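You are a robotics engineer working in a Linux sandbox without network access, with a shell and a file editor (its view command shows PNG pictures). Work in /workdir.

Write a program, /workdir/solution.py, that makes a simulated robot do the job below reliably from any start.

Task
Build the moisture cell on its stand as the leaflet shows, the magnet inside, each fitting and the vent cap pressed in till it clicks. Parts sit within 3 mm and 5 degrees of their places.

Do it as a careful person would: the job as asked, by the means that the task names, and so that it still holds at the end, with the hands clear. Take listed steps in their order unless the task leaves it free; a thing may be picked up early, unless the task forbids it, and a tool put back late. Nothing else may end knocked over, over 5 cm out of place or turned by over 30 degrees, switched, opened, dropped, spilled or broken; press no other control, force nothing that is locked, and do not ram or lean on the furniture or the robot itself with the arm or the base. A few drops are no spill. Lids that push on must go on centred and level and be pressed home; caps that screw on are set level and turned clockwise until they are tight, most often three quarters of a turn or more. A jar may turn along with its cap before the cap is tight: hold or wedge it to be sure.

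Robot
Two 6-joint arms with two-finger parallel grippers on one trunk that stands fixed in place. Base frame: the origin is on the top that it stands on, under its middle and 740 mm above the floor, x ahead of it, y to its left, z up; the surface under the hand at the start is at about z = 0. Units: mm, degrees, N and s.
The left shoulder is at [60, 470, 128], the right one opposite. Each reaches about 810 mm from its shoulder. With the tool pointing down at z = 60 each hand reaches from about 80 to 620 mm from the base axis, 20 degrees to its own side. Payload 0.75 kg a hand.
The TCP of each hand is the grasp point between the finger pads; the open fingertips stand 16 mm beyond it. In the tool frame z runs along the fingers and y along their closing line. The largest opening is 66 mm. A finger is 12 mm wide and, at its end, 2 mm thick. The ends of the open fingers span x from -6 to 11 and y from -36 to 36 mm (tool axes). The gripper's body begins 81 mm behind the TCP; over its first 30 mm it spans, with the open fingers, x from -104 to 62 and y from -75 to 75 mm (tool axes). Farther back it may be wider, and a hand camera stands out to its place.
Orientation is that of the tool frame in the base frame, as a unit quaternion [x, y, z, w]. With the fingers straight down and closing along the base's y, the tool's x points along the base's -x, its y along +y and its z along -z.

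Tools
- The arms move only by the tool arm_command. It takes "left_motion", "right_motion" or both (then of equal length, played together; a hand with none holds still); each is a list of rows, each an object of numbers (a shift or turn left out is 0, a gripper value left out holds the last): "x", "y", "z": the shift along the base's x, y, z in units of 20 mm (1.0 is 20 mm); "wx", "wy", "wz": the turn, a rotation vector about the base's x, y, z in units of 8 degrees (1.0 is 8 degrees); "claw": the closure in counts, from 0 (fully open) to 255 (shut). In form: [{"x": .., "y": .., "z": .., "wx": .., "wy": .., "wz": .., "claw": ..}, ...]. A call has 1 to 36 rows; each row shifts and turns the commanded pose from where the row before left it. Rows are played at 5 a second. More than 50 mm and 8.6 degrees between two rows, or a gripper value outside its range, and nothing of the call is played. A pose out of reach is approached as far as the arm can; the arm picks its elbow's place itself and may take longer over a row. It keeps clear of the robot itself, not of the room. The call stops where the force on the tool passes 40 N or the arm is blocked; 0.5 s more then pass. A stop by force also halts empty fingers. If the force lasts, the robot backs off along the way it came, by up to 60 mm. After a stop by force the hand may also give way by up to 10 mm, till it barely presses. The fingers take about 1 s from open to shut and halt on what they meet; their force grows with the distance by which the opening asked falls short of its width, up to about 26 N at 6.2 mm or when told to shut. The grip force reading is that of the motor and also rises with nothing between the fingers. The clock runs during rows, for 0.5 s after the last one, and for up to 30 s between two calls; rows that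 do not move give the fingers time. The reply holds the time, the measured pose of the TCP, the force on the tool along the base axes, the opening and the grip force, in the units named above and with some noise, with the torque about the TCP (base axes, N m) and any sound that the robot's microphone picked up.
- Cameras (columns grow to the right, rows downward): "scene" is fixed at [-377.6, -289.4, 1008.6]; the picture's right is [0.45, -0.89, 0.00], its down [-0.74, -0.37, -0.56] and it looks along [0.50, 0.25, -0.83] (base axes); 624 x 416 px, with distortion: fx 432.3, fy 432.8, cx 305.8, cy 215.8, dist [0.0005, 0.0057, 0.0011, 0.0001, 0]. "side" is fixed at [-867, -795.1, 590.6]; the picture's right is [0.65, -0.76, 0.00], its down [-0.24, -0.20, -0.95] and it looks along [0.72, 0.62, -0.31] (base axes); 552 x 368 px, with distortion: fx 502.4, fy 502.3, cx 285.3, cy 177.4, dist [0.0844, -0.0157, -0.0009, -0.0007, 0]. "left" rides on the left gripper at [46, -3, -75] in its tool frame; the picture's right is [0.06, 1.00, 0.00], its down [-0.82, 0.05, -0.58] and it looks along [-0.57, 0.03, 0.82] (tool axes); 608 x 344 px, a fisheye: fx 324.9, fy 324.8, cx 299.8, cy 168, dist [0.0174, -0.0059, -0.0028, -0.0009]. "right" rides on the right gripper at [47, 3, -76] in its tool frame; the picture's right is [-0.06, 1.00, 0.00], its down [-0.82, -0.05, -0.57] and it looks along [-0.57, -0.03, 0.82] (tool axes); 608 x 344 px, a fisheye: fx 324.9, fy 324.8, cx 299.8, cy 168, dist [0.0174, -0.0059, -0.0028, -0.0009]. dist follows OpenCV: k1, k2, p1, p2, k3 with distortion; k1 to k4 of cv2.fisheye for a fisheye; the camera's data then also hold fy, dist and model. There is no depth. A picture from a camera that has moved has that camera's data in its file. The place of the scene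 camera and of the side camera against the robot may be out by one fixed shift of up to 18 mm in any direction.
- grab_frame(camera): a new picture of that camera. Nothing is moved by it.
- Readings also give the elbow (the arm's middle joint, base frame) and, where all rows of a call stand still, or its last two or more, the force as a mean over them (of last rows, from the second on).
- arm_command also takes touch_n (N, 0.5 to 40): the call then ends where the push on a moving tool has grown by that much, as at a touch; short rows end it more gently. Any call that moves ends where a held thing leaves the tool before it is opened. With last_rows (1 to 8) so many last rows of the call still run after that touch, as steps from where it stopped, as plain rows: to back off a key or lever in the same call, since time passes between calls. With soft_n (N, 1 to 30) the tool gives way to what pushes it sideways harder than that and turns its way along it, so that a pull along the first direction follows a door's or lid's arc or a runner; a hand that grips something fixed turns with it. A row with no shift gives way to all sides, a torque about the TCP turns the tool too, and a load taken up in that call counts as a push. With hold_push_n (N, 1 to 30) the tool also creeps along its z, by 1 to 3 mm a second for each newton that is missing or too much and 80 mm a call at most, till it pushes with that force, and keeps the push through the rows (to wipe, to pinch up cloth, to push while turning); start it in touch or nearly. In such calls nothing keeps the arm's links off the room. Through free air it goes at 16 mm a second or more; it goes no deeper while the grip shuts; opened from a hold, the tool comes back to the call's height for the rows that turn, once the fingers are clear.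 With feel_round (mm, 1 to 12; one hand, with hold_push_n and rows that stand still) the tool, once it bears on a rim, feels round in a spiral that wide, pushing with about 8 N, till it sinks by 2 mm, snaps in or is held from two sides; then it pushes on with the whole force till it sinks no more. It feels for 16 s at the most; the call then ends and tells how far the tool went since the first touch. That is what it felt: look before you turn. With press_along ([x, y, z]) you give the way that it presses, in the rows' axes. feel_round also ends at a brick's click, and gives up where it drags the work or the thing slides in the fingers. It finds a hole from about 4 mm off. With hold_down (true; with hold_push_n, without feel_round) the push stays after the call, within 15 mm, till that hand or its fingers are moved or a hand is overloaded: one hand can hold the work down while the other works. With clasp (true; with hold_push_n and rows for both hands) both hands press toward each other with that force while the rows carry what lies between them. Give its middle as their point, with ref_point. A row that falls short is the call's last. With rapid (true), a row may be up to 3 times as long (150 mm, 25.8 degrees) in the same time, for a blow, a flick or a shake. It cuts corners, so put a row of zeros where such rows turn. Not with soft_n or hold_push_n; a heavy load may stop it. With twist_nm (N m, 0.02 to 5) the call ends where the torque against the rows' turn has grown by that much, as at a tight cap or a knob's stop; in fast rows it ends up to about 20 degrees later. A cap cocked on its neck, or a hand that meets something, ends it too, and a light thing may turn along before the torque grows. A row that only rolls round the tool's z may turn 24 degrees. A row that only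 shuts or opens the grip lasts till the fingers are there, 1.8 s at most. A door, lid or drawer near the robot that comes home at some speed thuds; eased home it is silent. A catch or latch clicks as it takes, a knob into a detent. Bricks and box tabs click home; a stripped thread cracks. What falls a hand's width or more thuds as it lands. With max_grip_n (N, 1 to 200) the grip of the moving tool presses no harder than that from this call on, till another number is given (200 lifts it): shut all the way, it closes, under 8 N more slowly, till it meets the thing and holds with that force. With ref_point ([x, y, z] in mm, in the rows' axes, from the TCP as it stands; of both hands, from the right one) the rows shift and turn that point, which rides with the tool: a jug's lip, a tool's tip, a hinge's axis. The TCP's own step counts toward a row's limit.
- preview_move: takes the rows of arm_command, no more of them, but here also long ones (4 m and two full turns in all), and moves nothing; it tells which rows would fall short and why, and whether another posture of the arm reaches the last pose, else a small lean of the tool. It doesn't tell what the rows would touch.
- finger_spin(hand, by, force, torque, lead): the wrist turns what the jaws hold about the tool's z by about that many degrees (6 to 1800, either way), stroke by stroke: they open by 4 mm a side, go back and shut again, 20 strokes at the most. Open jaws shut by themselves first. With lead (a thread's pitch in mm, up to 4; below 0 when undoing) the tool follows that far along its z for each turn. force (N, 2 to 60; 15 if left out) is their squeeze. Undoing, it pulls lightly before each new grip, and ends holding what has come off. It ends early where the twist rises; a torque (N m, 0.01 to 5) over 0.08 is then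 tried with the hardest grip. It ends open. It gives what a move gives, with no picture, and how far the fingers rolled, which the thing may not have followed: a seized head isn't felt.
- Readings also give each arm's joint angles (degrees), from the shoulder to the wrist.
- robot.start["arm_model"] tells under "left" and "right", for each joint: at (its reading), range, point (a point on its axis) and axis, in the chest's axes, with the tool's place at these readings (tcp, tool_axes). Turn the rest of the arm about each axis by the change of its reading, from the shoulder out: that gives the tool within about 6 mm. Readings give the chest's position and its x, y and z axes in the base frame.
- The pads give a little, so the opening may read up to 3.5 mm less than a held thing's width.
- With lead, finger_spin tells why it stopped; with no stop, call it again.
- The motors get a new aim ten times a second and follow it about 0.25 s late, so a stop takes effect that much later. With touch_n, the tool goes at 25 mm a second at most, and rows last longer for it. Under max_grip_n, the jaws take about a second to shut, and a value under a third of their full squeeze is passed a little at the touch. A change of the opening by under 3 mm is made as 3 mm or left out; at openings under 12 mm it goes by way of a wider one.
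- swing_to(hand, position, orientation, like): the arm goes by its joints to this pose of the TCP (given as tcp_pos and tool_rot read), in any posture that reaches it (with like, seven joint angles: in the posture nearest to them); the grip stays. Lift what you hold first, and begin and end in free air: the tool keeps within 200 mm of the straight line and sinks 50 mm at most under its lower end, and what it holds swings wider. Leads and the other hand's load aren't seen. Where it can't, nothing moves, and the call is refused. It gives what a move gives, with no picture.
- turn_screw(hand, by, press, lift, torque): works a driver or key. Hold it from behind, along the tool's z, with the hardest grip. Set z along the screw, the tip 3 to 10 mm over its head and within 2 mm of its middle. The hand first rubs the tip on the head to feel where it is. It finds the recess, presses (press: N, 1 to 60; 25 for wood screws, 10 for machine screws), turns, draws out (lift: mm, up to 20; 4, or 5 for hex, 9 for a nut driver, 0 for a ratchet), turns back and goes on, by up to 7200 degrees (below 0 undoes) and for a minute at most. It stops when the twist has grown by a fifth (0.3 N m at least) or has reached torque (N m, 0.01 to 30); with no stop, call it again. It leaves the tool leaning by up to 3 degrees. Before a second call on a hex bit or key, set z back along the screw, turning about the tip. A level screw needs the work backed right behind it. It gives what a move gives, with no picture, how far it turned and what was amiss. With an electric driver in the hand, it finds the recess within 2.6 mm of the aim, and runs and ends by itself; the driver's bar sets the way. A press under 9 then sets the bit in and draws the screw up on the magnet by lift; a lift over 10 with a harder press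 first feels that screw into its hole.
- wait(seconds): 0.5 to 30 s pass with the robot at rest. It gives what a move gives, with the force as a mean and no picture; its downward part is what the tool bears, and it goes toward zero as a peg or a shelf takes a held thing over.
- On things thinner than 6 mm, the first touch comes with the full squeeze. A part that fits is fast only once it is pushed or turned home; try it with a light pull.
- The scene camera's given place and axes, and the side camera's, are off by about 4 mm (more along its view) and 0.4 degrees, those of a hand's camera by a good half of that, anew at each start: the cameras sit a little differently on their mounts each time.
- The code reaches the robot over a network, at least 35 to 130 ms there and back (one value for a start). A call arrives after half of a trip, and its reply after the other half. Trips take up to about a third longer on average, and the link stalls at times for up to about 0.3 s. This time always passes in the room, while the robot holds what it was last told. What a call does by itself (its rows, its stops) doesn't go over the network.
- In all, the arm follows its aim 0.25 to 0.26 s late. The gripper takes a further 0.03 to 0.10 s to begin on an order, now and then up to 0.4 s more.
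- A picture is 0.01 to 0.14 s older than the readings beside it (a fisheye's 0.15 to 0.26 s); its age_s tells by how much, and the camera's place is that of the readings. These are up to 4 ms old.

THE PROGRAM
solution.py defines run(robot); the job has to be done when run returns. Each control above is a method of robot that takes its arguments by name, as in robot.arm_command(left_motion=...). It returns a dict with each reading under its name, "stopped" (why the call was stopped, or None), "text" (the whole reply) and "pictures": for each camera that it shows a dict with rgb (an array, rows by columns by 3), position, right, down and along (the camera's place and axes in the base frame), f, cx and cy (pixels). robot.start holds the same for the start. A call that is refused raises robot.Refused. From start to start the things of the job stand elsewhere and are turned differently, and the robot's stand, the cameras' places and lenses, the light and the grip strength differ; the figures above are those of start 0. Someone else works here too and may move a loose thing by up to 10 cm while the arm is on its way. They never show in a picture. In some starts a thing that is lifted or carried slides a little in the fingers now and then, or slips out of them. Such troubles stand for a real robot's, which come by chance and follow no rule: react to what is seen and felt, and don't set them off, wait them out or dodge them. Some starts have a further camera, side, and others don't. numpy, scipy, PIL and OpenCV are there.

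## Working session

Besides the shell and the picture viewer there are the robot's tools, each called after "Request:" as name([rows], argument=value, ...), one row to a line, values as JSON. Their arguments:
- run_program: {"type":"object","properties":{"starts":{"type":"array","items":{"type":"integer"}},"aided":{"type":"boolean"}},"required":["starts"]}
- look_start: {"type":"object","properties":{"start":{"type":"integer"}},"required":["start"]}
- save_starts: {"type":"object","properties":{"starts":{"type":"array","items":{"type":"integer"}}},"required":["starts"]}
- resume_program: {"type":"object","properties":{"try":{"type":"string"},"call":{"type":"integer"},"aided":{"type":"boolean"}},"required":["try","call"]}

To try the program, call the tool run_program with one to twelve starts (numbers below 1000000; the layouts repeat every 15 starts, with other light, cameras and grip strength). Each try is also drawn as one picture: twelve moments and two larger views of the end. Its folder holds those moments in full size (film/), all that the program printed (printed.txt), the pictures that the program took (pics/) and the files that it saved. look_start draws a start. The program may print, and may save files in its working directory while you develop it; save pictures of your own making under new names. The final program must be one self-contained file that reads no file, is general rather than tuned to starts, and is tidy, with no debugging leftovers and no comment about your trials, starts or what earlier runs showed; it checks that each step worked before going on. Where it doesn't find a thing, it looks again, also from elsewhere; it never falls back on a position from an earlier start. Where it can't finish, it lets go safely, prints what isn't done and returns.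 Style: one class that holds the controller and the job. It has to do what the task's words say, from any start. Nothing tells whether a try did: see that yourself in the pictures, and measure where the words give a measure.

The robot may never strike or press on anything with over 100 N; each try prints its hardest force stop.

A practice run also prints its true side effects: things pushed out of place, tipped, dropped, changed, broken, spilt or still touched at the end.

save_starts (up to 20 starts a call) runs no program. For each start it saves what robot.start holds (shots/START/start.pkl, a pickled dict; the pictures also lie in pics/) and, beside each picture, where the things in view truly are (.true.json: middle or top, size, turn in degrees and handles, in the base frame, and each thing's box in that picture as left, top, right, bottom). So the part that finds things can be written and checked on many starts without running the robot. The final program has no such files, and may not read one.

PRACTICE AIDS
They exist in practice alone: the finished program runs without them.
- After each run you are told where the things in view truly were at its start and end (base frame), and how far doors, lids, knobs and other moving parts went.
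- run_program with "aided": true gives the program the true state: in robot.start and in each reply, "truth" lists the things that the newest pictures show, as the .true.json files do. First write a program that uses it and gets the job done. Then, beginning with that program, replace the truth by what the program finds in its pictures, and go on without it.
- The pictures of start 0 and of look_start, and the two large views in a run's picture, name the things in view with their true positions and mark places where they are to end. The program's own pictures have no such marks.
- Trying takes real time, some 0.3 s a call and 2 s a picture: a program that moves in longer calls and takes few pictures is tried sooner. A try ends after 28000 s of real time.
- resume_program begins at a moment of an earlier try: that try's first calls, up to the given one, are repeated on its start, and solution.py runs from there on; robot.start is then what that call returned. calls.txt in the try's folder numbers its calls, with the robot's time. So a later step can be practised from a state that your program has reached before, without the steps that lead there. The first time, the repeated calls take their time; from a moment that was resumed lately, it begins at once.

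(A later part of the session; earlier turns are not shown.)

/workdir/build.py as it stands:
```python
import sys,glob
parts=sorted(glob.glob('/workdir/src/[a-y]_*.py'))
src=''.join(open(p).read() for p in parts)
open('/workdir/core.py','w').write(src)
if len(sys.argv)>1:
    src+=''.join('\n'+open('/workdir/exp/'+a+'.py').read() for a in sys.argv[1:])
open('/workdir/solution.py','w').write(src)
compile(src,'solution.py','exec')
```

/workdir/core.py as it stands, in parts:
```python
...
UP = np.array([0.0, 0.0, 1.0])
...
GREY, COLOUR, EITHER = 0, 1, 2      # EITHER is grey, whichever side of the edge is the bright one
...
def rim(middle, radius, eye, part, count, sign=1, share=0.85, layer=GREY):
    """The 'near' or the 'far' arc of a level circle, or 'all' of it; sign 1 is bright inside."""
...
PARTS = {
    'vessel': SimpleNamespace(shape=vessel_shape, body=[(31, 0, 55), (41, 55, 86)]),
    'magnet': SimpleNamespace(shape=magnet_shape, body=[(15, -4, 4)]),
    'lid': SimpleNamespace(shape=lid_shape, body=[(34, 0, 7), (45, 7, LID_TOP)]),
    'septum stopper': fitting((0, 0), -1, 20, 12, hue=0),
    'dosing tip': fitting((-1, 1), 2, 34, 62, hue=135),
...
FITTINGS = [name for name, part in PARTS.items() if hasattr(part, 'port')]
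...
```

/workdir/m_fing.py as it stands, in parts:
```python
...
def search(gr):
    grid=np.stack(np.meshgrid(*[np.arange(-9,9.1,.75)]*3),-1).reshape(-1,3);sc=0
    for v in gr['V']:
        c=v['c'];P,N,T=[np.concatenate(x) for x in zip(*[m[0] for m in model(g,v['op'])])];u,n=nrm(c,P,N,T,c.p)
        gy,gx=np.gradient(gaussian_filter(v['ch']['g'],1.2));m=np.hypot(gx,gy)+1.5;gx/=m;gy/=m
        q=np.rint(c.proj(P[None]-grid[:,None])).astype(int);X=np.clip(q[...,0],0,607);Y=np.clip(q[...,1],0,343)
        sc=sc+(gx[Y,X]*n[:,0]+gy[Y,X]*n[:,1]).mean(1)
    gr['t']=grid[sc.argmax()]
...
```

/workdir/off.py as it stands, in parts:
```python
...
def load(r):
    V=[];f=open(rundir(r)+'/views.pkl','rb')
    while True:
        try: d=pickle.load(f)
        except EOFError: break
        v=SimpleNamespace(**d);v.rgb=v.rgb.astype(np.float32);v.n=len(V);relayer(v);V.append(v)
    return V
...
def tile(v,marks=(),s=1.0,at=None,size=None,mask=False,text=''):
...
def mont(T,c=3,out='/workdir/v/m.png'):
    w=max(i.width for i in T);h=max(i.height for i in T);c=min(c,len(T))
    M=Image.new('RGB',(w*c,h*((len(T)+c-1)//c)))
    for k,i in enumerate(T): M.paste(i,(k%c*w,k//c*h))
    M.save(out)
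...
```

```bash
cd /workdir; cat lg.sh; ./lg.sh 033_start53 | grep -n -A14 'plan septum' | head -50; cat m_cal4.py | head -20; cat exp/dev.py
```

```text
#!/bin/bash
cat /workdir/runs/$1*/dev.txt | awk '/ low /{l=$0; c++; next} {if(l!=""){print l, "n=" c; l="";c=0}; print}'
58:plan septum stopper left 39.9 [-64.6  46.6  50.9 -46.8  59.8  73.6] lean 48.0 16.0
59-  sight septum stopper [-0.3  7.6 -0.0] 0 match 0.17 sight 0.92 view 45 [0.17]
60-  sight rack [ 0.5  0.7  0.0] 0 match 0.89 sight 0.9 view 46 [0.89]
61-  sight rack [-0.6 -0.0 -0.0] 0 match 0.83 sight 0.84 view 47 [0.83]
62-  confirm rack [ 198.2 -196.9    2.2] -121 0 0.9 over 2.2
63:plan septum stopper left 39.9 [-64.6  46.6  51.0 -46.8  59.8  73.7] lean 48.0 16.0
64-  sight septum stopper [ 2.4 12.0 -0.0] 0 match 0.17 sight 1.0 view 48 [0.17]
65-  sight septum stopper [-0.0 -1.0 -0.0] 0 match 1.0 sight 1.0 view 49 [1.0, 1.0, 0.32, 1.0]
66-  sight septum stopper [-0.1  0.0 -0.0] 0 match 1.0 sight 1.0 view 50 [1.0]
67-  confirm septum stopper [ 217.2 -165.2   93.2] -121 0 1.0 over 1.19
68:plan septum stopper left 39.75 [-64.6  46.8  50.7 -46.8  59.8  73.6] lean 48.0 16.0
69-  sight septum stopper [ 7.4 14.2 -0.0] 0 match 0.17 sight 1.0 view 51 [0.17]
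70-  sight septum stopper [ 0.3  0.2 -0.0] 0 match 1.0 sight 1.0 view 52 [1.0, 1.0, 0.32, 1.0]
71-  sight septum stopper [-0.2 -0.5 -0.0] 0 match 1.0 sight 1.0 view 53 [1.0]
72-  confirm septum stopper [ 217.3 -165.1   92.3] -121 0 1.0 over 0.33
73:plan septum stopper left 39.67 [-64.6  46.8  50.7 -46.8  59.8  73.7] lean 48.0 16.0
74-  sight septum stopper [-3.6  3.8 -0.0] 0 match 0.15 sight 1.0 view 54 [0.15]
75-  sight septum stopper [ 0.4  0.2 -0.0] 0 match 1.0 sight 1.0 view 55 [1.0, 1.0, 0.32, 1.0]
76-  sight septum stopper [-1.1 -0.2 -0.0] 0 match 1.0 sight 1.0 view 56 [1.0]
77-  confirm septum stopper [ 217.3 -165.4   94.9] -121 0 1.0 over 2.92
78:plan septum stopper left 39.67 [-64.6  46.8  50.5 -46.7  59.9  73.4] lean 48.0 16.0
79-  sight septum stopper [-0.7  7.7 -0.0] 0 match 0.15 sight 1.0 view 57 [0.15]
80-  sight septum stopper [ 0.2  0.3 -0.0] 0 match 1.0 sight 1.0 view 58 [1.0, 1.0, 0.34, 1.0]
81-  sight septum stopper [-0.1 -0.4 -0.0] 0 match 1.0 sight 1.0 view 59 [1.0]
82-  confirm septum stopper [ 217.3 -165.1   93.1] -121 0 1.0 over 1.11
83:plan septum stopper left 39.75 [-64.6  46.8  50.8 -46.8  59.8  73.6] lean 48.0 16.0
84-  sight septum stopper [-4.4  1.9 -0.0] 0 match 0.16 sight 0.94 view 60 [0.16]
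85-  sight septum stopper [ 0.5 -0.1 -0.0] 0 match 1.0 sight 1.0 view 61 [1.0, 1.0, 0.32, 1.0]
86-  sight septum stopper [-0.5 -0.2 -0.0] 0 match 0.98 sight 1.0 view 62 [0.98]
87-  confirm septum stopper [ 217.6 -165.3   93.1] -121 0 0.99 over 1.06
88:plan septum stopper left 39.17 [-64.6  46.8  50.6 -46.8  59.9  73.6] lean 48.0 16.0
89-  sight septum stopper [-4.9  2.0  0.0] 0 match 0.17 sight 1.0 view 63 [0.17]
90-  sight septum stopper [ 0.1  0.2 -0.0] 0 match 1.0 sight 1.0 view 64 [1.0, 1.0, 0.32, 1.0]
91-  sight septum stopper [-1.0 -0.4 -0.0] 0 match 1.0 sight 1.0 view 65 [1.0]
92-  confirm septum stopper [ 217.2 -165.5   95.1] -120 0 1.0 over 3.07
93:plan septum stopper left 39.74 [-64.6  46.7  50.6 -46.7  59.8  73.4] lean 48.0 16.0
94-  sight septum stopper [  1.6  11.0   0.0] 0 match 0.17 sight 1.0 view 66 [0.17]
from off import *
import sys,time
def ck(r,name='survey'):
    c=pickle.load(open(rundir(r)+f'/ck_{name}.pkl','rb'));b=CellBuilder.__new__(CellBuilder);vars(b).update(c['d']);return b
def show(b):
    r=b.dev_res[:6*sum(len(a.sightings) for a in b.arms.values())].reshape(-1,6)*np.repeat((.4,.2),3)
    for a in b.arms.values(): print('   ',a.side,a.offsets,a.shift,a.mount)
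    print('   stand',b.things['stand'][:2,3],round(bearing(b.things['stand'][:3,0]),2),'rms',10*np.sqrt((r**2).mean(0)));return r
if __name__=='__main__':
  for s in (2,3,5,7,8,9):
    b=ck(f'021_start{s}');print(s)
    t=time.time()
    for k in range(1): b.fit_errors()
    r=show(b);print(time.time()-t)
    if s==9: print(r)
import pickle,time
np.set_printoptions(precision=1,suppress=True,linewidth=200,floatmode='fixed',sign=' ')
DEVF=open('dev.txt','w');VIEWS=[];T0=time.time()
def say(*a): print(*[round(float(x),2) if isinstance(x,(float,np.floating)) else x for x in a],file=DEVF,flush=True)
_look=CellBuilder.look
def look(self,arm,*a,**k):
    v=_look(self,arm,*a,**k)
    d={k:x for k,x in vars(v).items() if k not in('layers','rgb','arm')};d['rgb']=v.rgb.astype(np.uint8);d['side']=arm.side;d['tool']=self.where(arm);d['opening']=arm.opening
    d['tag']=getattr(self,'tag','');d['things']=dict(self.things);d['load']=arm.load;d['grasp']=arm.grasp
    v.n=len(VIEWS);VIEWS.append(v.n);pickle.dump(d,open('views.pkl','ab'));return v
CellBuilder.look=look
def dev_cal(self,arm,views):
    r=self.dev_res[:6*sum(len(a.sightings) for a in self.arms.values())].reshape(-1,6)*np.repeat((.4,.2),3)
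    say('cal',arm.side,len(views),len(arm.sightings),'q',arm.offsets,'sh',arm.shift,'mt',arm.mount,'rms',(10*np.sqrt((r**2).mean(0))),'stand',self.things['stand'][:2,3],bearing(self.things['stand'][:3,0]),'fing',*self.dev_fing,'real',time.time()-T0)
CellBuilder.dev_cal=dev_cal
_put=CellBuilder.put
def save_state(b):
    pickle.dump(dict(arms=b.arms,things=b.things),open('state.pkl','wb'))

class Counted:
    def __init__(s,r,n=0): s.r=r;s.n=n;s.start=r.start;s.Refused=r.Refused;s.truth={};s.b=None;s.seen={};s.held=set()
    def watch(s,k,rep):
        b=s.b
        for t in rep.get('truth') or []:
            n={v:k for k,v in TN.items()}.get(t['name'],t['name']);c=np.array(t['centre']);arm=next((a for a in b.arms.values() if a.load==n),None) if b else None
            if arm is not None and k=='grab_frame':
                P=b.where(arm)@arm.grasp;mid={'vessel':UP*43,'lid':point(17.5,0,13.5),'magnet':UP*0,'vent cap':UP*3.5}.get(n)
                if mid is None: mid=UP*(PARTS[n].head-PARTS[n].below)/2
                say('      T',s.n,n,'true-believed',c-apply(P,mid),'tilt',t['tilt'],'bel',tilt_of(P))
            elif arm is None and 'bottle' not in n and n in s.seen and length(c-s.seen[n])>3 and n not in s.held: say('      T MOVED',s.n,k,n,s.seen[n],'->',c,'tilt',t['tilt'],'yaw',t['yaw'])
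            (s.held.add if arm is not None else s.held.discard)(n);s.seen[n]=c
    def __getattr__(s,k):
        def call(**kw):
            s.n+=1
            if s.n==2200: raise RuntimeError('dev call budget')
            rep=getattr(s.r,k)(**kw)
            if k=='grab_frame':
                for t in rep.get('truth') or []: s.truth[t['name']]=t
            ex={a:b for a,b in rep.items() if a not in('text','pictures','truth','chest position','chest axes','taken','stops so far') and not a.startswith(('left','right','time_s')) and b is not None}
            s.watch(k,rep)
            if 'out of reach' in rep.get('text',''): say('   SHORT',s.n,[l for l in rep['text'].split('\n') if 'out of reach' in l][0][:170])
            if ex: say('   call',s.n,{a:b for a,b in kw.items() if 'motion' not in a},ex)
            open('texts.txt','a').write(f'--- {s.n} {k}\n'+rep.get('text','')+'\n')
            return rep
        return call
def checkpoint(b,name):
    b.note(b.robot.wait(seconds=.5))
    pickle.dump(dict(n=b.robot.n,d={k:v for k,v in vars(b).items() if k not in('robot','views')}),open(f'ck_{name}.pkl','wb'));say('== checkpoint',name,b.robot.n,'t',b.reply['time_s'],'real',time.time()-T0)
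def restore(robot,run,name):
    import glob
    c=pickle.load(open(glob.glob(f'/workdir/runs/{run}*/ck_{name}.pkl')[0],'rb'));b=CellBuilder.__new__(CellBuilder);vars(b).update(c['d']);b.robot=Counted(robot,c['n']);b.robot.b=b;b.views=[];return b
TN={'vessel':'titration vessel','lid':'cell lid','magnet':'stirring magnet','rack':'fitting holder'}
def tell(b,*names,cam='scene'):
    b.robot.truth={}
    for c in (cam,'left','right'):
        if all(TN.get(n,n) in b.robot.truth for n in names): break
        b.robot.grab_frame(camera=c)
    for n in names:
        t=b.robot.truth.get(TN.get(n,n));say('   truth',n,t and (t['centre'],'yaw',t['yaw'],'tilt',t['tilt']))
def feel(b,a,tag=''):
    r=b.reply;say('  ',tag,'tcp',b.where(a)[:3,3],'F',np.array(r[a.side+'_ft_force']),'M',10*np.array(r[a.side+'_wrist_torque']),'op',a.opening,'grip',r[a.side+'_grasp_force'])
def pose_str(T): return f"{T[:3,3]} yaw {bearing(T[:3,0]):.1f} tilt {np.degrees(T[:2,2])}"

_play=CellBuilder.play
def play(self,arm,*a,**k):
    r=_play(self,arm,*a,**k);p=self.reply
    pickle.dump(dict(n=self.robot.n,side=arm.side,tag=getattr(self,'tag',''),aim=backward(arm,arm.aim),q=arm.joints,read=arm.read,F=p.get(arm.side+'_mean force',p[arm.side+'_ft_force']),M=p[arm.side+'_wrist_torque'],ok=r),open('plays.pkl','ab'));return r
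CellBuilder.play=play
def inhand(b,a,spread=(2,2,2,3,3,3),reaches=(14,8,4,2)):
    v=b.look(a);P=b.where(a)@a.grasp;f=fit([v],PARTS[a.load].shape,P,spread,reaches)
    say('  inhand',v.n,pose_str(P),'->',pose_str(f.pose),f.match,f.sight);a.grasp=inverse(b.where(a))@f.pose;return v
def hover(b,a,name,yaws=range(0,360,10)):
    g=SimpleNamespace(**vars(a.grip));g.tool=inverse(a.grasp)
    r,tool=b.best_tool(a,name,b.seat_of(name),g,yaws,True);seat=tool@a.grasp
    say('hover',name,r,joints_for(a,tool),b.travel(a,shifted(tool,UP*b.rise_of(name))))
    return seat

_rebase=CellBuilder.rebase
def rebase(self,arm):
    old=arm.aim;_rebase(self,arm);say('   rebase',self.robot.n,arm.side,arm.aim[:3,3]-old[:3,3],'q2',arm.joints[2])
CellBuilder.rebase=rebase
```

```bash
cd /workdir; python3 build.py >/dev/null; ./lg.sh 033_start57 | grep -A2 'plan septum' | head -12; cat > /tmp/a.py <<'E'
from off import *
T=[]
for r,n in (('033_start53',45),('033_start57',48)):
    V=load(r);v=V[n];P=v.things['septum stopper']
    T+= [tile(v,s=1.0,mask=True),tile(v,[(PARTS['septum stopper'].shape,P)],s=3,at=P[:3,3]+UP*10,size=115)]
mont(T,2)
E
PYTHONPATH=.:$PYTHONPATH python3 /tmp/a.py
```

```text
plan septum stopper right 43.95 [ 74.3  12.3 101.0 -26.4  83.2 125.9] lean 28.0 16.0
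  sight septum stopper [ 1.1  3.3  0.0] 0 match 0.31 sight 1.0 view 48 [0.31]
  sight rack [ 0.5  0.2  0.0] 0 match 0.82 sight 0.89 view 49 [0.82]
--
plan septum stopper right 43.95 [ 74.3  12.3 101.0 -26.4  83.2 125.9] lean 28.0 16.0
  sight septum stopper [ 1.2  3.6  0.0] 0 match 0.29 sight 1.0 view 51 [0.29]
  sight septum stopper [ 0.1 -0.6 -0.0] 0 match 1.0 sight 1.0 view 52 [1.0, 1.0, 0.37, 1.0]
--
plan septum stopper right 43.56 [ 74.4  12.2 101.2 -26.4  83.2 125.9] lean 28.0 16.0
  sight septum stopper [ 1.3  3.6  0.0] 0 match 0.29 sight 1.0 view 54 [0.29]
  sight septum stopper [ 0.3  0.3 -0.0] 0 match 1.0 sight 1.0 view 55 [1.0, 1.0, 0.45, 1.0]
--
```

View /workdir/v/m.png

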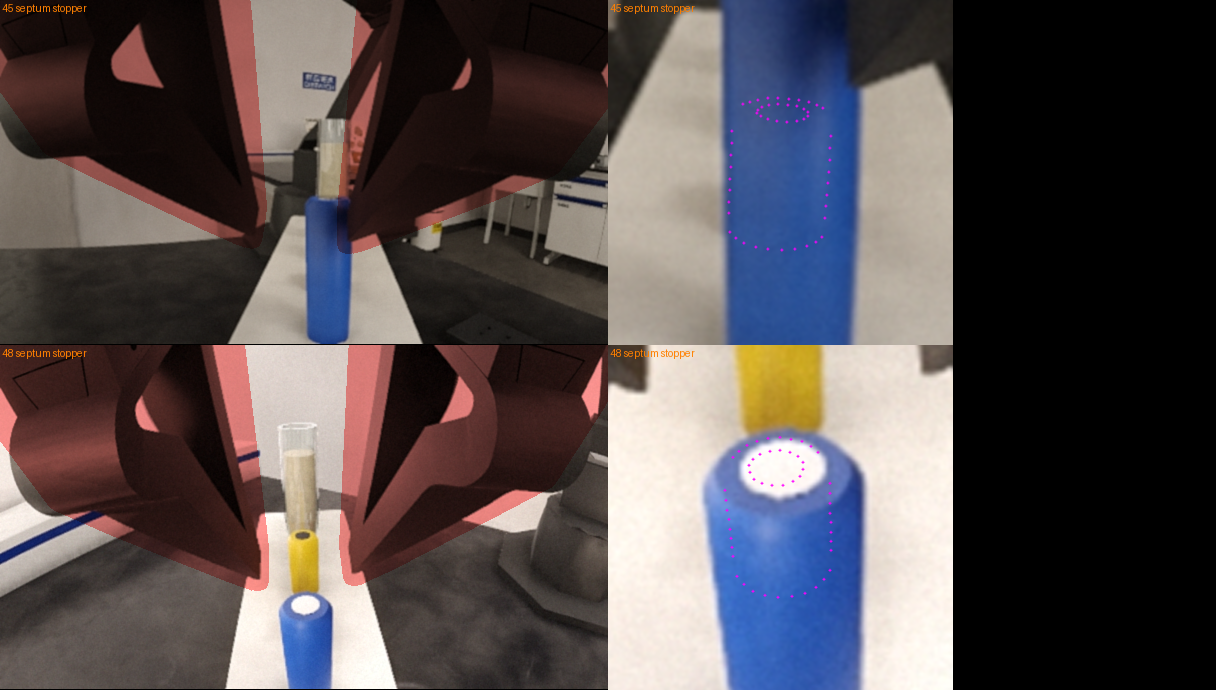

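```bash
cd /workdir; ./lg.sh 033_start56 | sed -n '/checkpoint platinum/,$p' | cut -c1-200 | grep -v ' T [0-9]' | head -120
```

```text
== checkpoint platinum electrode 446 t 791.1 real 1051.21
  sight rack [-0.6 -0.5 -0.0] 0 match 1.0 sight 0.75 view 66 [1.0]
  sight rack [ 0.3  1.8 -0.0] 0 match 0.56 sight 0.85 view 67 [0.56]
  confirm rack [ 276.2 -296.1   -1.8] -112 0 0.87 over -1.85
plan drying tube right 60.62 [ 34.0 -31.3 130.4  -0.6  67.4  -5.9] lean 15.0 22.0
  sight rack [ 3.2  9.4  0.0] 0 match 0.76 sight 0.24 view 68 [0.76]
       low [ -0.0   5.9 -16.4] [-0.1  1.1  1.0] n=6
  grip miss [ 0.1  0.5  1.7  0.1 -0.0 -0.2] moved [ 0.0 -0.1  0.4 -0.0  0.0 -0.1] op 19.9
  placing 30.18 0.0
  cell 69 [ 0.4 -0.6  0.1  0.0 -0.0  0.8] 0.59 0.77
  load 69 [-0.2 -0.1 -0.7  0.1 -0.3 -0.0] 0.14 | [ 0.4 -1.0 -6.8 -0.2 -0.1 -0.2] 0.3 
       low [-0.9  0.4 80.1] [ 1.4  5.2  5.2] n=10
  BLOCKED 11.01 start 12.0 aside (0, 0)
  cell 70 [-0.2 -0.0  0.0 -0.0  0.0 -0.2] 0.57 0.77
  load 70 [ 0.0 -0.0  0.2  0.1  0.1 -0.0] 0.1 | [ 1.4  0.3 -7.4  0.2 -0.5  0.1] 0.45 
       low [  2.5  11.0  77.3] [ 1.8  4.2  9.9] n=7
  BLOCKED 10.73 start 12.0 aside (0, 1.9)
  cell 71 [ 0.4 -0.2  0.1 -0.0 -0.0  0.3] 0.6 0.75
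  load 71 [ 0.1 -0.0  0.2  0.0  0.1 -0.0] 0.14 | [ 0.4 -1.3 -6.9 -0.6 -0.2 -0.4] 0.41 
       low [  0.4  14.5  76.2] [ 1.8  6.2  9.4] n=7
  BLOCKED 10.62 start 12.0 aside (0, -1.9)
  cell 72 [-0.2 -0.1  0.1 -0.0 -0.0  0.2] 0.61 0.77
  load 72 [-0.0 -0.0 -0.1  0.1 -0.0 -0.0] 0.14 | [ 1.3 -1.4 -7.3 -0.5 -0.5 -0.4] 0.41 
       low [  4.0  17.7  73.3] [-0.3  3.4  8.4] n=7
  BLOCKED 10.33 start 12.0 aside (1.9, 0)
  cell 73 [ 0.2  0.2  0.1 -0.0 -0.0  0.3] 0.6 0.76
  load 73 [-0.0 -0.0  0.1  0.0 -0.0  0.0] 0.24 | [ 1.3 -1.4 -7.3 -0.5 -0.5 -0.4] 0.41 
       low [  1.2   3.1  72.5] [ 1.1  3.7  7.2] n=8
  BLOCKED 10.25 start 12.0 aside (-1.9, 0)
  cell 74 [-0.1 -0.2  0.1 -0.0  0.0 -0.1] 0.66 0.77
  load 74 [ 0.0  0.0  0.0 -0.0  0.0 -0.0] 0.1 | [ 1.4 -1.4 -7.5 -0.5 -0.4 -0.4] 0.52 SLID
  cell 75 [ 0.3 -0.2 -0.0 -0.0 -0.0  0.0] 0.51 0.77
  load 75 [ 0.0  0.1  0.2 -0.1  0.0 -0.0] 0.26 | [ 1.6  1.5  0.3  0.1 -0.3  0.4] 0.35 
       low [ 3.0  6.1 -2.2] [ 2.0  6.3  4.2] n=13
press right 26.78 [75.4 15.1 63.4 -1.7 90.9 -1.7] 12.0
  cell 76 [-0.5 -0.4 -0.2  0.0 -0.0 -0.3] 0.84 0.52
       low [  8.5   1.0  67.1] [ 2.2  7.6  7.0] n=6
       push 12 [179.4 -16.8 247.2] [  1.7   4.2  14.7]
       push 19 [179.5 -17.1 247.1] [  2.0   4.4  19.6]
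       push 26 [179.8 -18.0 246.8] [ 0.6 -0.4 23.4]
       push 32 [179.7 -18.6 246.7] [ 1.3 -1.5 28.4]
       push 38 [180.3 -18.2 246.9] [  1.7   0.8  34.6]
      T MOVED 578 arm_command septum stopper [156.0  -5.0 165.0] -> [155.0  -1.0 164.0] tilt 0 yaw -98.0
      T MOVED 578 arm_command dosing tip [ 138.0   11.0  148.0] -> [ 138.0   15.0  146.0] tilt 0 yaw 130.0
      T MOVED 578 arm_command drain tip [140.0 -21.0 140.0] -> [139.0 -18.0 140.0] tilt 0 yaw -128.0
      T MOVED 578 arm_command platinum electrode [ 171.0   13.0  154.0] -> [ 171.0   16.0  153.0] tilt 0 yaw 59.0
      T MOVED 578 arm_command drying tube [178.0 -36.0 207.0] -> [176.0 -31.0 208.0] tilt 0 yaw 122.0
press right 27.63 [75.4 15.1 63.4 -1.7 90.9 -1.7] 12.0
  cell 77 [-0.1  0.9  0.1 -0.0  0.0 -0.6] 0.76 0.56
       low [-4.3 -0.9 66.2] [ 2.1  7.5  7.0] n=6
       push 12 [179.2 -17.5 247.1] [  2.9   4.2  15.1]
       push 19 [179.9 -18.4 246.9] [ 0.0 -2.4 17.0]
       push 26 [179.9 -18.9 246.8] [ 0.0 -2.5 23.8]
       push 32 [180.4 -19.2 246.4] [  1.5   2.8  32.5]
       push 38 [180.3 -19.5 246.3] [-0.3 -1.9 34.8]
      T MOVED 594 arm_command septum stopper [155.0  -4.0 165.0] -> [155.0  -1.0 164.0] tilt 0 yaw -99.0
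      T MOVED 594 arm_command dosing tip [ 138.0   11.0  147.0] -> [ 138.0   15.0  146.0] tilt 0 yaw 130.0
      T MOVED 594 arm_command drain tip [140.0 -21.0 140.0] -> [139.0 -18.0 140.0] tilt 0 yaw -129.0
      T MOVED 594 arm_command platinum electrode [ 170.0   13.0  154.0] -> [ 171.0   16.0  153.0] tilt 0 yaw 59.0
      T MOVED 594 arm_command drying tube [177.0 -35.0 208.0] -> [175.0 -31.0 208.0] tilt 0 yaw 123.0
press right 27.6 [75.4 15.1 63.4 -1.7 90.9 -1.7] 12.0
  cell 78 [ 0.0  0.1  0.0 -0.0  0.0 -0.3] 0.72 0.56
       low [ 0.7 -6.1 67.6] [ 1.6  7.0  6.9] n=6
       push 12 [180.4 -17.8 246.7] [  0.8   1.6  14.0]
       push 19 [180.6 -18.1 246.6] [  2.3   3.1  21.5]
       push 26 [180.7 -18.6 246.7] [  0.9   0.5  26.1]
       push 32 [181.0 -18.6 246.6] [  1.3   0.3  32.1]
   call 608 {} {'stopped': 'stopped in row 5 (right hand): the force on the tool passed its limit at 40 N (the readings are from after the stop); the commanded pose is now the measured one', 'stopped 
   rebase 608 right [  3.6   0.1  52.8] q2 65.34
       push 38 [182.1 -18.6 246.9] [-0.5 -0.9  2.0]
      T MOVED 609 arm_command septum stopper [155.0  -5.0 165.0] -> [155.0  -1.0 164.0] tilt 0 yaw -98.0
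      T MOVED 609 arm_command dosing tip [ 138.0   11.0  148.0] -> [ 138.0   15.0  146.0] tilt 0 yaw 130.0
      T MOVED 609 arm_command drain tip [140.0 -21.0 140.0] -> [139.0 -18.0 140.0] tilt 0 yaw -128.0
      T MOVED 609 arm_command platinum electrode [ 170.0   13.0  154.0] -> [ 171.0   16.0  153.0] tilt 0 yaw 59.0
      T MOVED 609 arm_command drying tube [177.0 -35.0 207.0] -> [175.0 -31.0 208.0] tilt 0 yaw 124.0
      T MOVED 610 arm_command drying tube [175.0 -31.0 208.0] -> [ 189.0 -286.0   11.0] tilt 90 yaw 135.0
   call 610 {} {'heard': 'thud'}
```

```bash
cd /workdir; cat > /tmp/a.py <<'E'
from off import *
import re,os
T=[];keep=[]
for d in sorted(glob.glob('runs/03[23]_start*')):
    r=os.path.basename(d);t=open(d+'/dev.txt').read()
    m=re.search(r'plan drying tube.*\n\s+sight rack (\[.*?\]) 0 match (\S+) sight (\S+) view (\d+)',t)
    if not m: print(r,'none');continue
    V=load(r);v=V[int(m[4])];P=v.things['drying tube'];print(r,m[1],m[2],m[3],m[4])
    v.run=r;keep.append(v)
    T.append(tile(v,[(tube_shape,P)],s=1,at=P[:3,3]+UP*50,size=270,text=r))
pickle.dump(keep,open('/tmp/tubeviews.pkl','wb'))
mont(T,6)
E
PYTHONPATH=.:$PYTHONPATH python3 /tmp/a.py
```

```text
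032_start17 [-0.6  0.8 -0.0] 0.76 0.51 71
032_start28 [-0.6 -3.2  0.0] 0.77 0.36 72
032_start39 [-0.1  0.2 -0.0] 0.85 0.46 68
032_start44 [ 0.6  1.0  0.0] 1.0 0.31 69
032_start45 [ 0.3  2.1  0.0] 0.69 0.22 68
032_start46 [ 0.3  0.0  0.0] 1.0 0.32 68
032_start47 [-0.6  0.9 -0.0] 0.77 0.42 68
032_start48 [ 0.3  1.6 -0.0] 0.83 0.42 77
032_start49 [-0.0 -2.4 -0.0] 0.89 0.39 68
032_start50 [-0.4  0.8  0.0] 1.0 0.39 69
032_start51 [-1.2  0.9  0.0] 0.76 0.4 75
032_start52 [ 0.0  1.3  0.0] 0.96 0.32 79
033_start48 [ 0.1  1.2 -0.0] 0.9 0.43 70
033_start52 [ 0.5  0.9  0.0] 0.91 0.31 68
033_start53 none
033_start54 [ 0.2  0.2 -0.0] 0.9 0.43 80
033_start55 [-1.6  1.2  0.0] 1.0 0.31 73
033_start56 [ 3.2  9.4  0.0] 0.76 0.24 68
033_start57 none
033_start58 [ 1.1 -0.2 -0.0] 0.9 0.42 74
033_start59 [ 0.2  1.5  0.0] 1.0 0.29 68
033_start64 [ 1.5  1.0  0.0] 0.89 0.39 74
033_start65 none
033_start66 [-1.3 -0.3  0.0] 0.95 0.6 70
```

View /workdir/v/m.png

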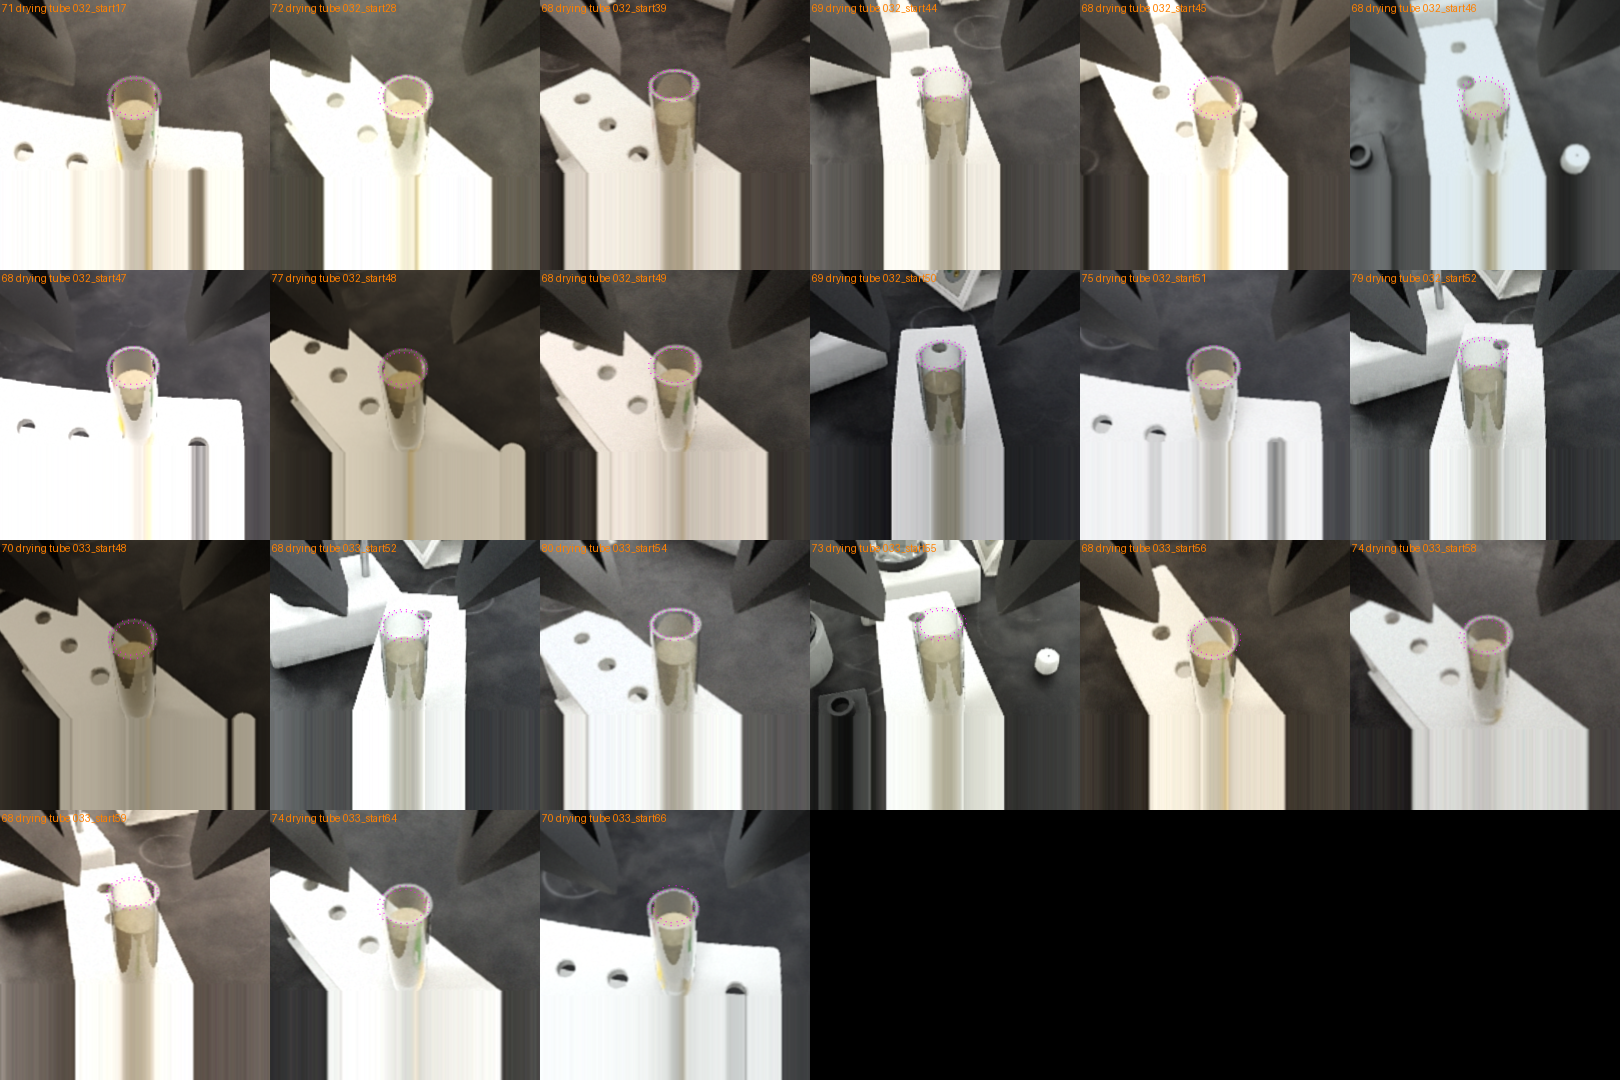

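```bash
cd /workdir; cat > /tmp/a.py <<'E'
from off import *
K=pickle.load(open('/tmp/tubeviews.pkl','rb'))
def make(p):
    def shape(eye):
        return np.vstack([rim(UP*84,p[2],eye,'all',24,layer=EITHER),rim(UP*p[0],p[1],eye,'far',14,1,.8,COLOUR)])
    return shape
T=[]
for v in K[:24:2]:
    P=v.things['drying tube'];R=v.things['rack']
    holes=lambda eye:np.vstack([rim(PARTS[n].slot,6.3,eye,'near',6,-1,.7) for n in FITTINGS if n!='drying tube'])
    T.append(tile(v,[(make((68,9,11)),P),(holes,R)],s=2.5,at=P[:3,3]+UP*70,size=160,text=v.run))
mont(T,4)
E
PYTHONPATH=.:$PYTHONPATH python3 /tmp/a.py
```

```text
(no output)
```

View /workdir/v/m.png

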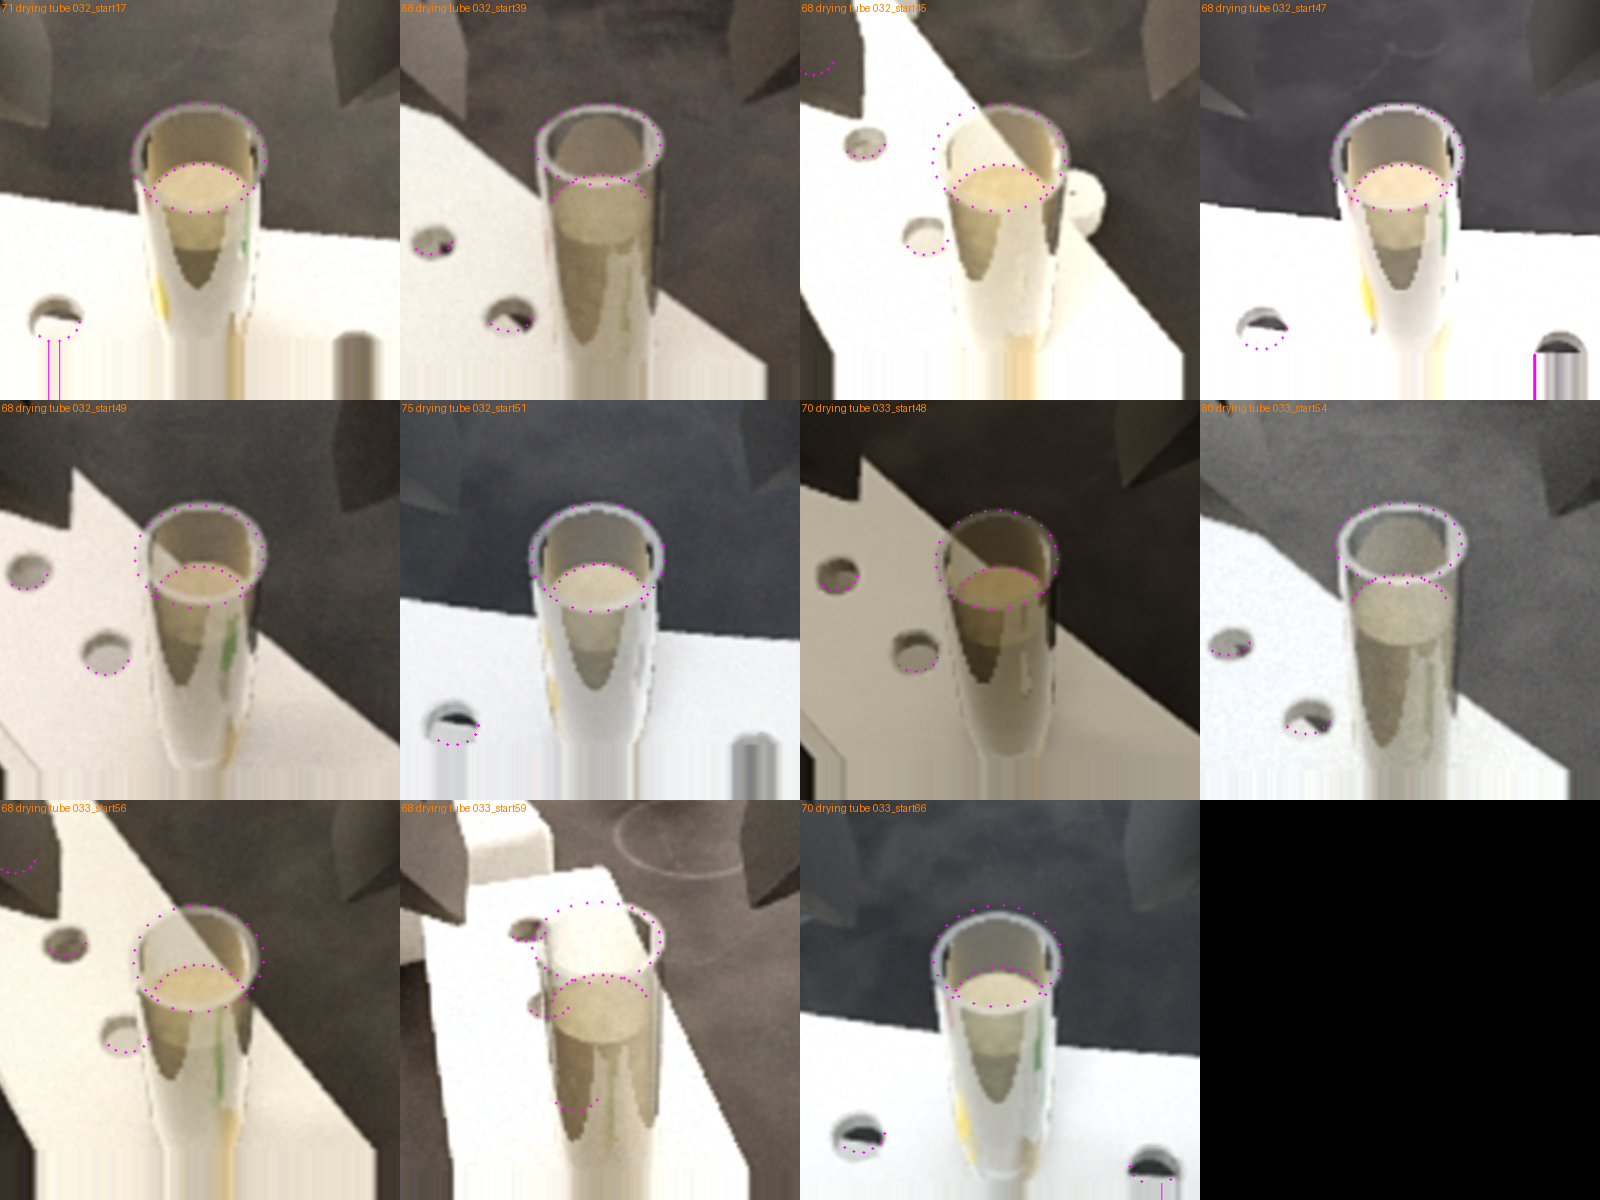

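```bash
cd /workdir; cat > /tmp/a.py <<'E'
from off import *
import re,os
keep=[]
for d in sorted(glob.glob('runs/03[23]_start*')):
    r=os.path.basename(d);V=[v for v in load(r) if v.load=='drying tube']
    if V: V[0].run=r;keep.append(V[0])
pickle.dump(keep,open('/tmp/tubeheld.pkl','wb'))
T=[]
def sh(eye): return np.vstack([rim(UP*84,11,eye,'all',24,layer=EITHER),rim(UP*84,9,eye,'all',24,layer=EITHER),rim(UP*68,9,eye,'far',14,1,.8,COLOUR)])
for v in keep[::2]+[k for k in keep if '56' in k.run]:
    P=v.tool@v.grasp
    T.append(tile(v,[(sh,P)],s=2,at=P[:3,3]+UP*70,size=190,text=v.run,mask=True))
mont(T,4)
E
PYTHONPATH=.:$PYTHONPATH python3 /tmp/a.py; for d in runs/03[23]_start*; do echo $(basename $d) $(sed -n '/plan drying tube/,/checkpoint drying/p' $d/dev.txt | grep -m1 ' load ') B=$(sed -n '/plan drying tube/,/checkpoint drying/p' $d/dev.txt | grep -c BLOCK); done; grep -h SLID runs/0[23]*/dev.txt | cut -c1-150
```

```text
032_start17 load 72 [ 0.1 0.0 0.7 -0.1 0.1 0.0] 0.52 | [ 0.6 1.2 0.5 0.6 -0.1 0.4] 0.52 B=0
032_start28 load 73 [ 0.2 -0.2 1.2 0.3 0.3 0.0] 0.52 | [ 0.8 -0.9 -11.7 -0.5 -0.4 -0.2] 0.38 B=1
032_start39 load 69 [-0.1 -0.0 0.5 0.0 -0.5 0.0] 0.83 | [ 1.1 -0.8 0.2 -0.4 -0.9 -0.3] 0.79 B=1
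032_start44 load 70 [ 0.0 0.2 0.6 -0.2 -0.1 -0.0] 0.54 | [ 0.4 0.8 0.5 0.1 -0.3 0.3] 0.54 B=0
032_start45 load 69 [-0.0 0.0 -0.4 -0.0 0.1 -0.0] 0.39 | [ 0.8 -1.0 -1.7 -0.9 -0.5 -0.4] 0.65 B=0
032_start46 load 69 [-0.1 0.1 -0.7 -0.1 -0.1 -0.0] 0.35 | [-1.3 0.5 -0.7 0.2 0.5 0.1] 0.48 B=0
032_start47 load 69 [ 0.0 -0.1 0.6 0.1 -0.1 0.0] 0.7 | [ 0.8 0.3 0.6 0.2 -0.6 0.1] 0.87 B=0
032_start48 load 78 [ 0.2 0.4 0.7 -0.6 0.2 -0.0] 0.64 | [ 1.0 1.6 0.8 0.0 -0.4 0.4] 0.73 B=0
032_start49 load 69 [ 0.0 -0.1 0.1 0.1 0.0 0.0] 0.32 | [ 1.2 -1.4 -0.2 -0.5 -0.5 -0.4] 0.32 B=4
032_start50 load 70 [ 0.1 0.3 0.8 -0.4 -0.0 -0.0] 0.52 | [ 0.8 0.5 0.7 -0.2 -0.4 0.1] 0.48 B=0
032_start51 load 76 [ 0.0 0.2 0.1 -0.3 0.1 -0.0] 0.48 | [ 1.2 -1.4 0.5 -0.4 -0.5 -0.4] 0.77 B=0
032_start52 load 80 [ 0.1 0.0 1.0 -0.0 0.1 0.0] 0.13 | [ 0.8 -0.8 1.0 -0.3 -0.3 -0.3] 0.16 B=5
033_start48 load 71 [ 0.1 0.1 0.4 -0.1 0.2 0.0] 0.45 | [-0.3 1.0 -0.9 0.1 0.2 0.3] 0.64 B=0
033_start52 load 69 [-0.0 0.3 0.1 -0.4 -0.2 -0.0] 0.46 | [ 0.8 1.3 -0.2 0.2 -0.6 0.4] 0.5 B=0
033_start53 B=0
033_start54 load 81 [ 0.1 0.2 1.0 -0.2 -0.1 0.0] 0.54 | [ 1.3 0.7 0.8 0.2 -0.3 0.3] 0.37 B=0
033_start55 load 74 [ 0.1 0.1 0.9 -0.1 0.0 -0.0] 0.61 | [ 1.2 -0.1 0.7 -0.0 -0.5 -0.0] 0.65 B=1
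033_start56 load 69 [-0.2 -0.1 -0.7 0.1 -0.3 -0.0] 0.14 | [ 0.4 -1.0 -6.8 -0.2 -0.1 -0.2] 0.3 B=5
033_start57 B=0
033_start58 load 75 [ 0.0 -0.2 0.5 0.2 -0.1 0.0] 0.5 | [ 1.0 0.5 0.1 0.6 -0.4 0.3] 0.55 B=0
033_start59 load 69 [ 0.1 0.2 1.0 -0.3 0.1 -0.0] 0.67 | [ 1.2 -0.2 0.9 -0.6 -0.5 -0.2] 0.62 B=2
033_start64 load 75 [-0.0 -0.2 0.1 0.3 -0.1 0.0] 0.39 | [ 0.4 -0.6 0.3 -0.0 -0.2 -0.1] 0.35 B=0
033_start65 B=0
033_start66 load 71 [ 0.2 0.1 0.7 -0.1 0.3 -0.0] 0.79 | [ 1.4 0.4 0.4 0.1 -0.4 0.1] 0.78 B=0
  load 52 [ 0.3 -0.1  1.4  0.0  0.1 -0.0] 0.2 | [ 4.6  0.9 -0.9  0.4  0.0  0.4] 0.81 SLID
  load 22 [-0.1 -0.6 -0.7  0.1 -0.0  0.0] 0.33 | [-0.2 -0.6 -3.2 -0.1  0.6 -0.5] 0.78 SLID
  load 74 [ 0.0  0.0  0.0 -0.0  0.0 -0.0] 0.1 | [ 1.4 -1.4 -7.5 -0.5 -0.4 -0.4] 0.52 SLID
  load 30 [ 0.7 -0.7  0.5 -0.3  0.1  0.0] 0.45 | [-9.8 -1.6 -7.3 -0.2  7.2 -0.2] 0.68 SLID
```

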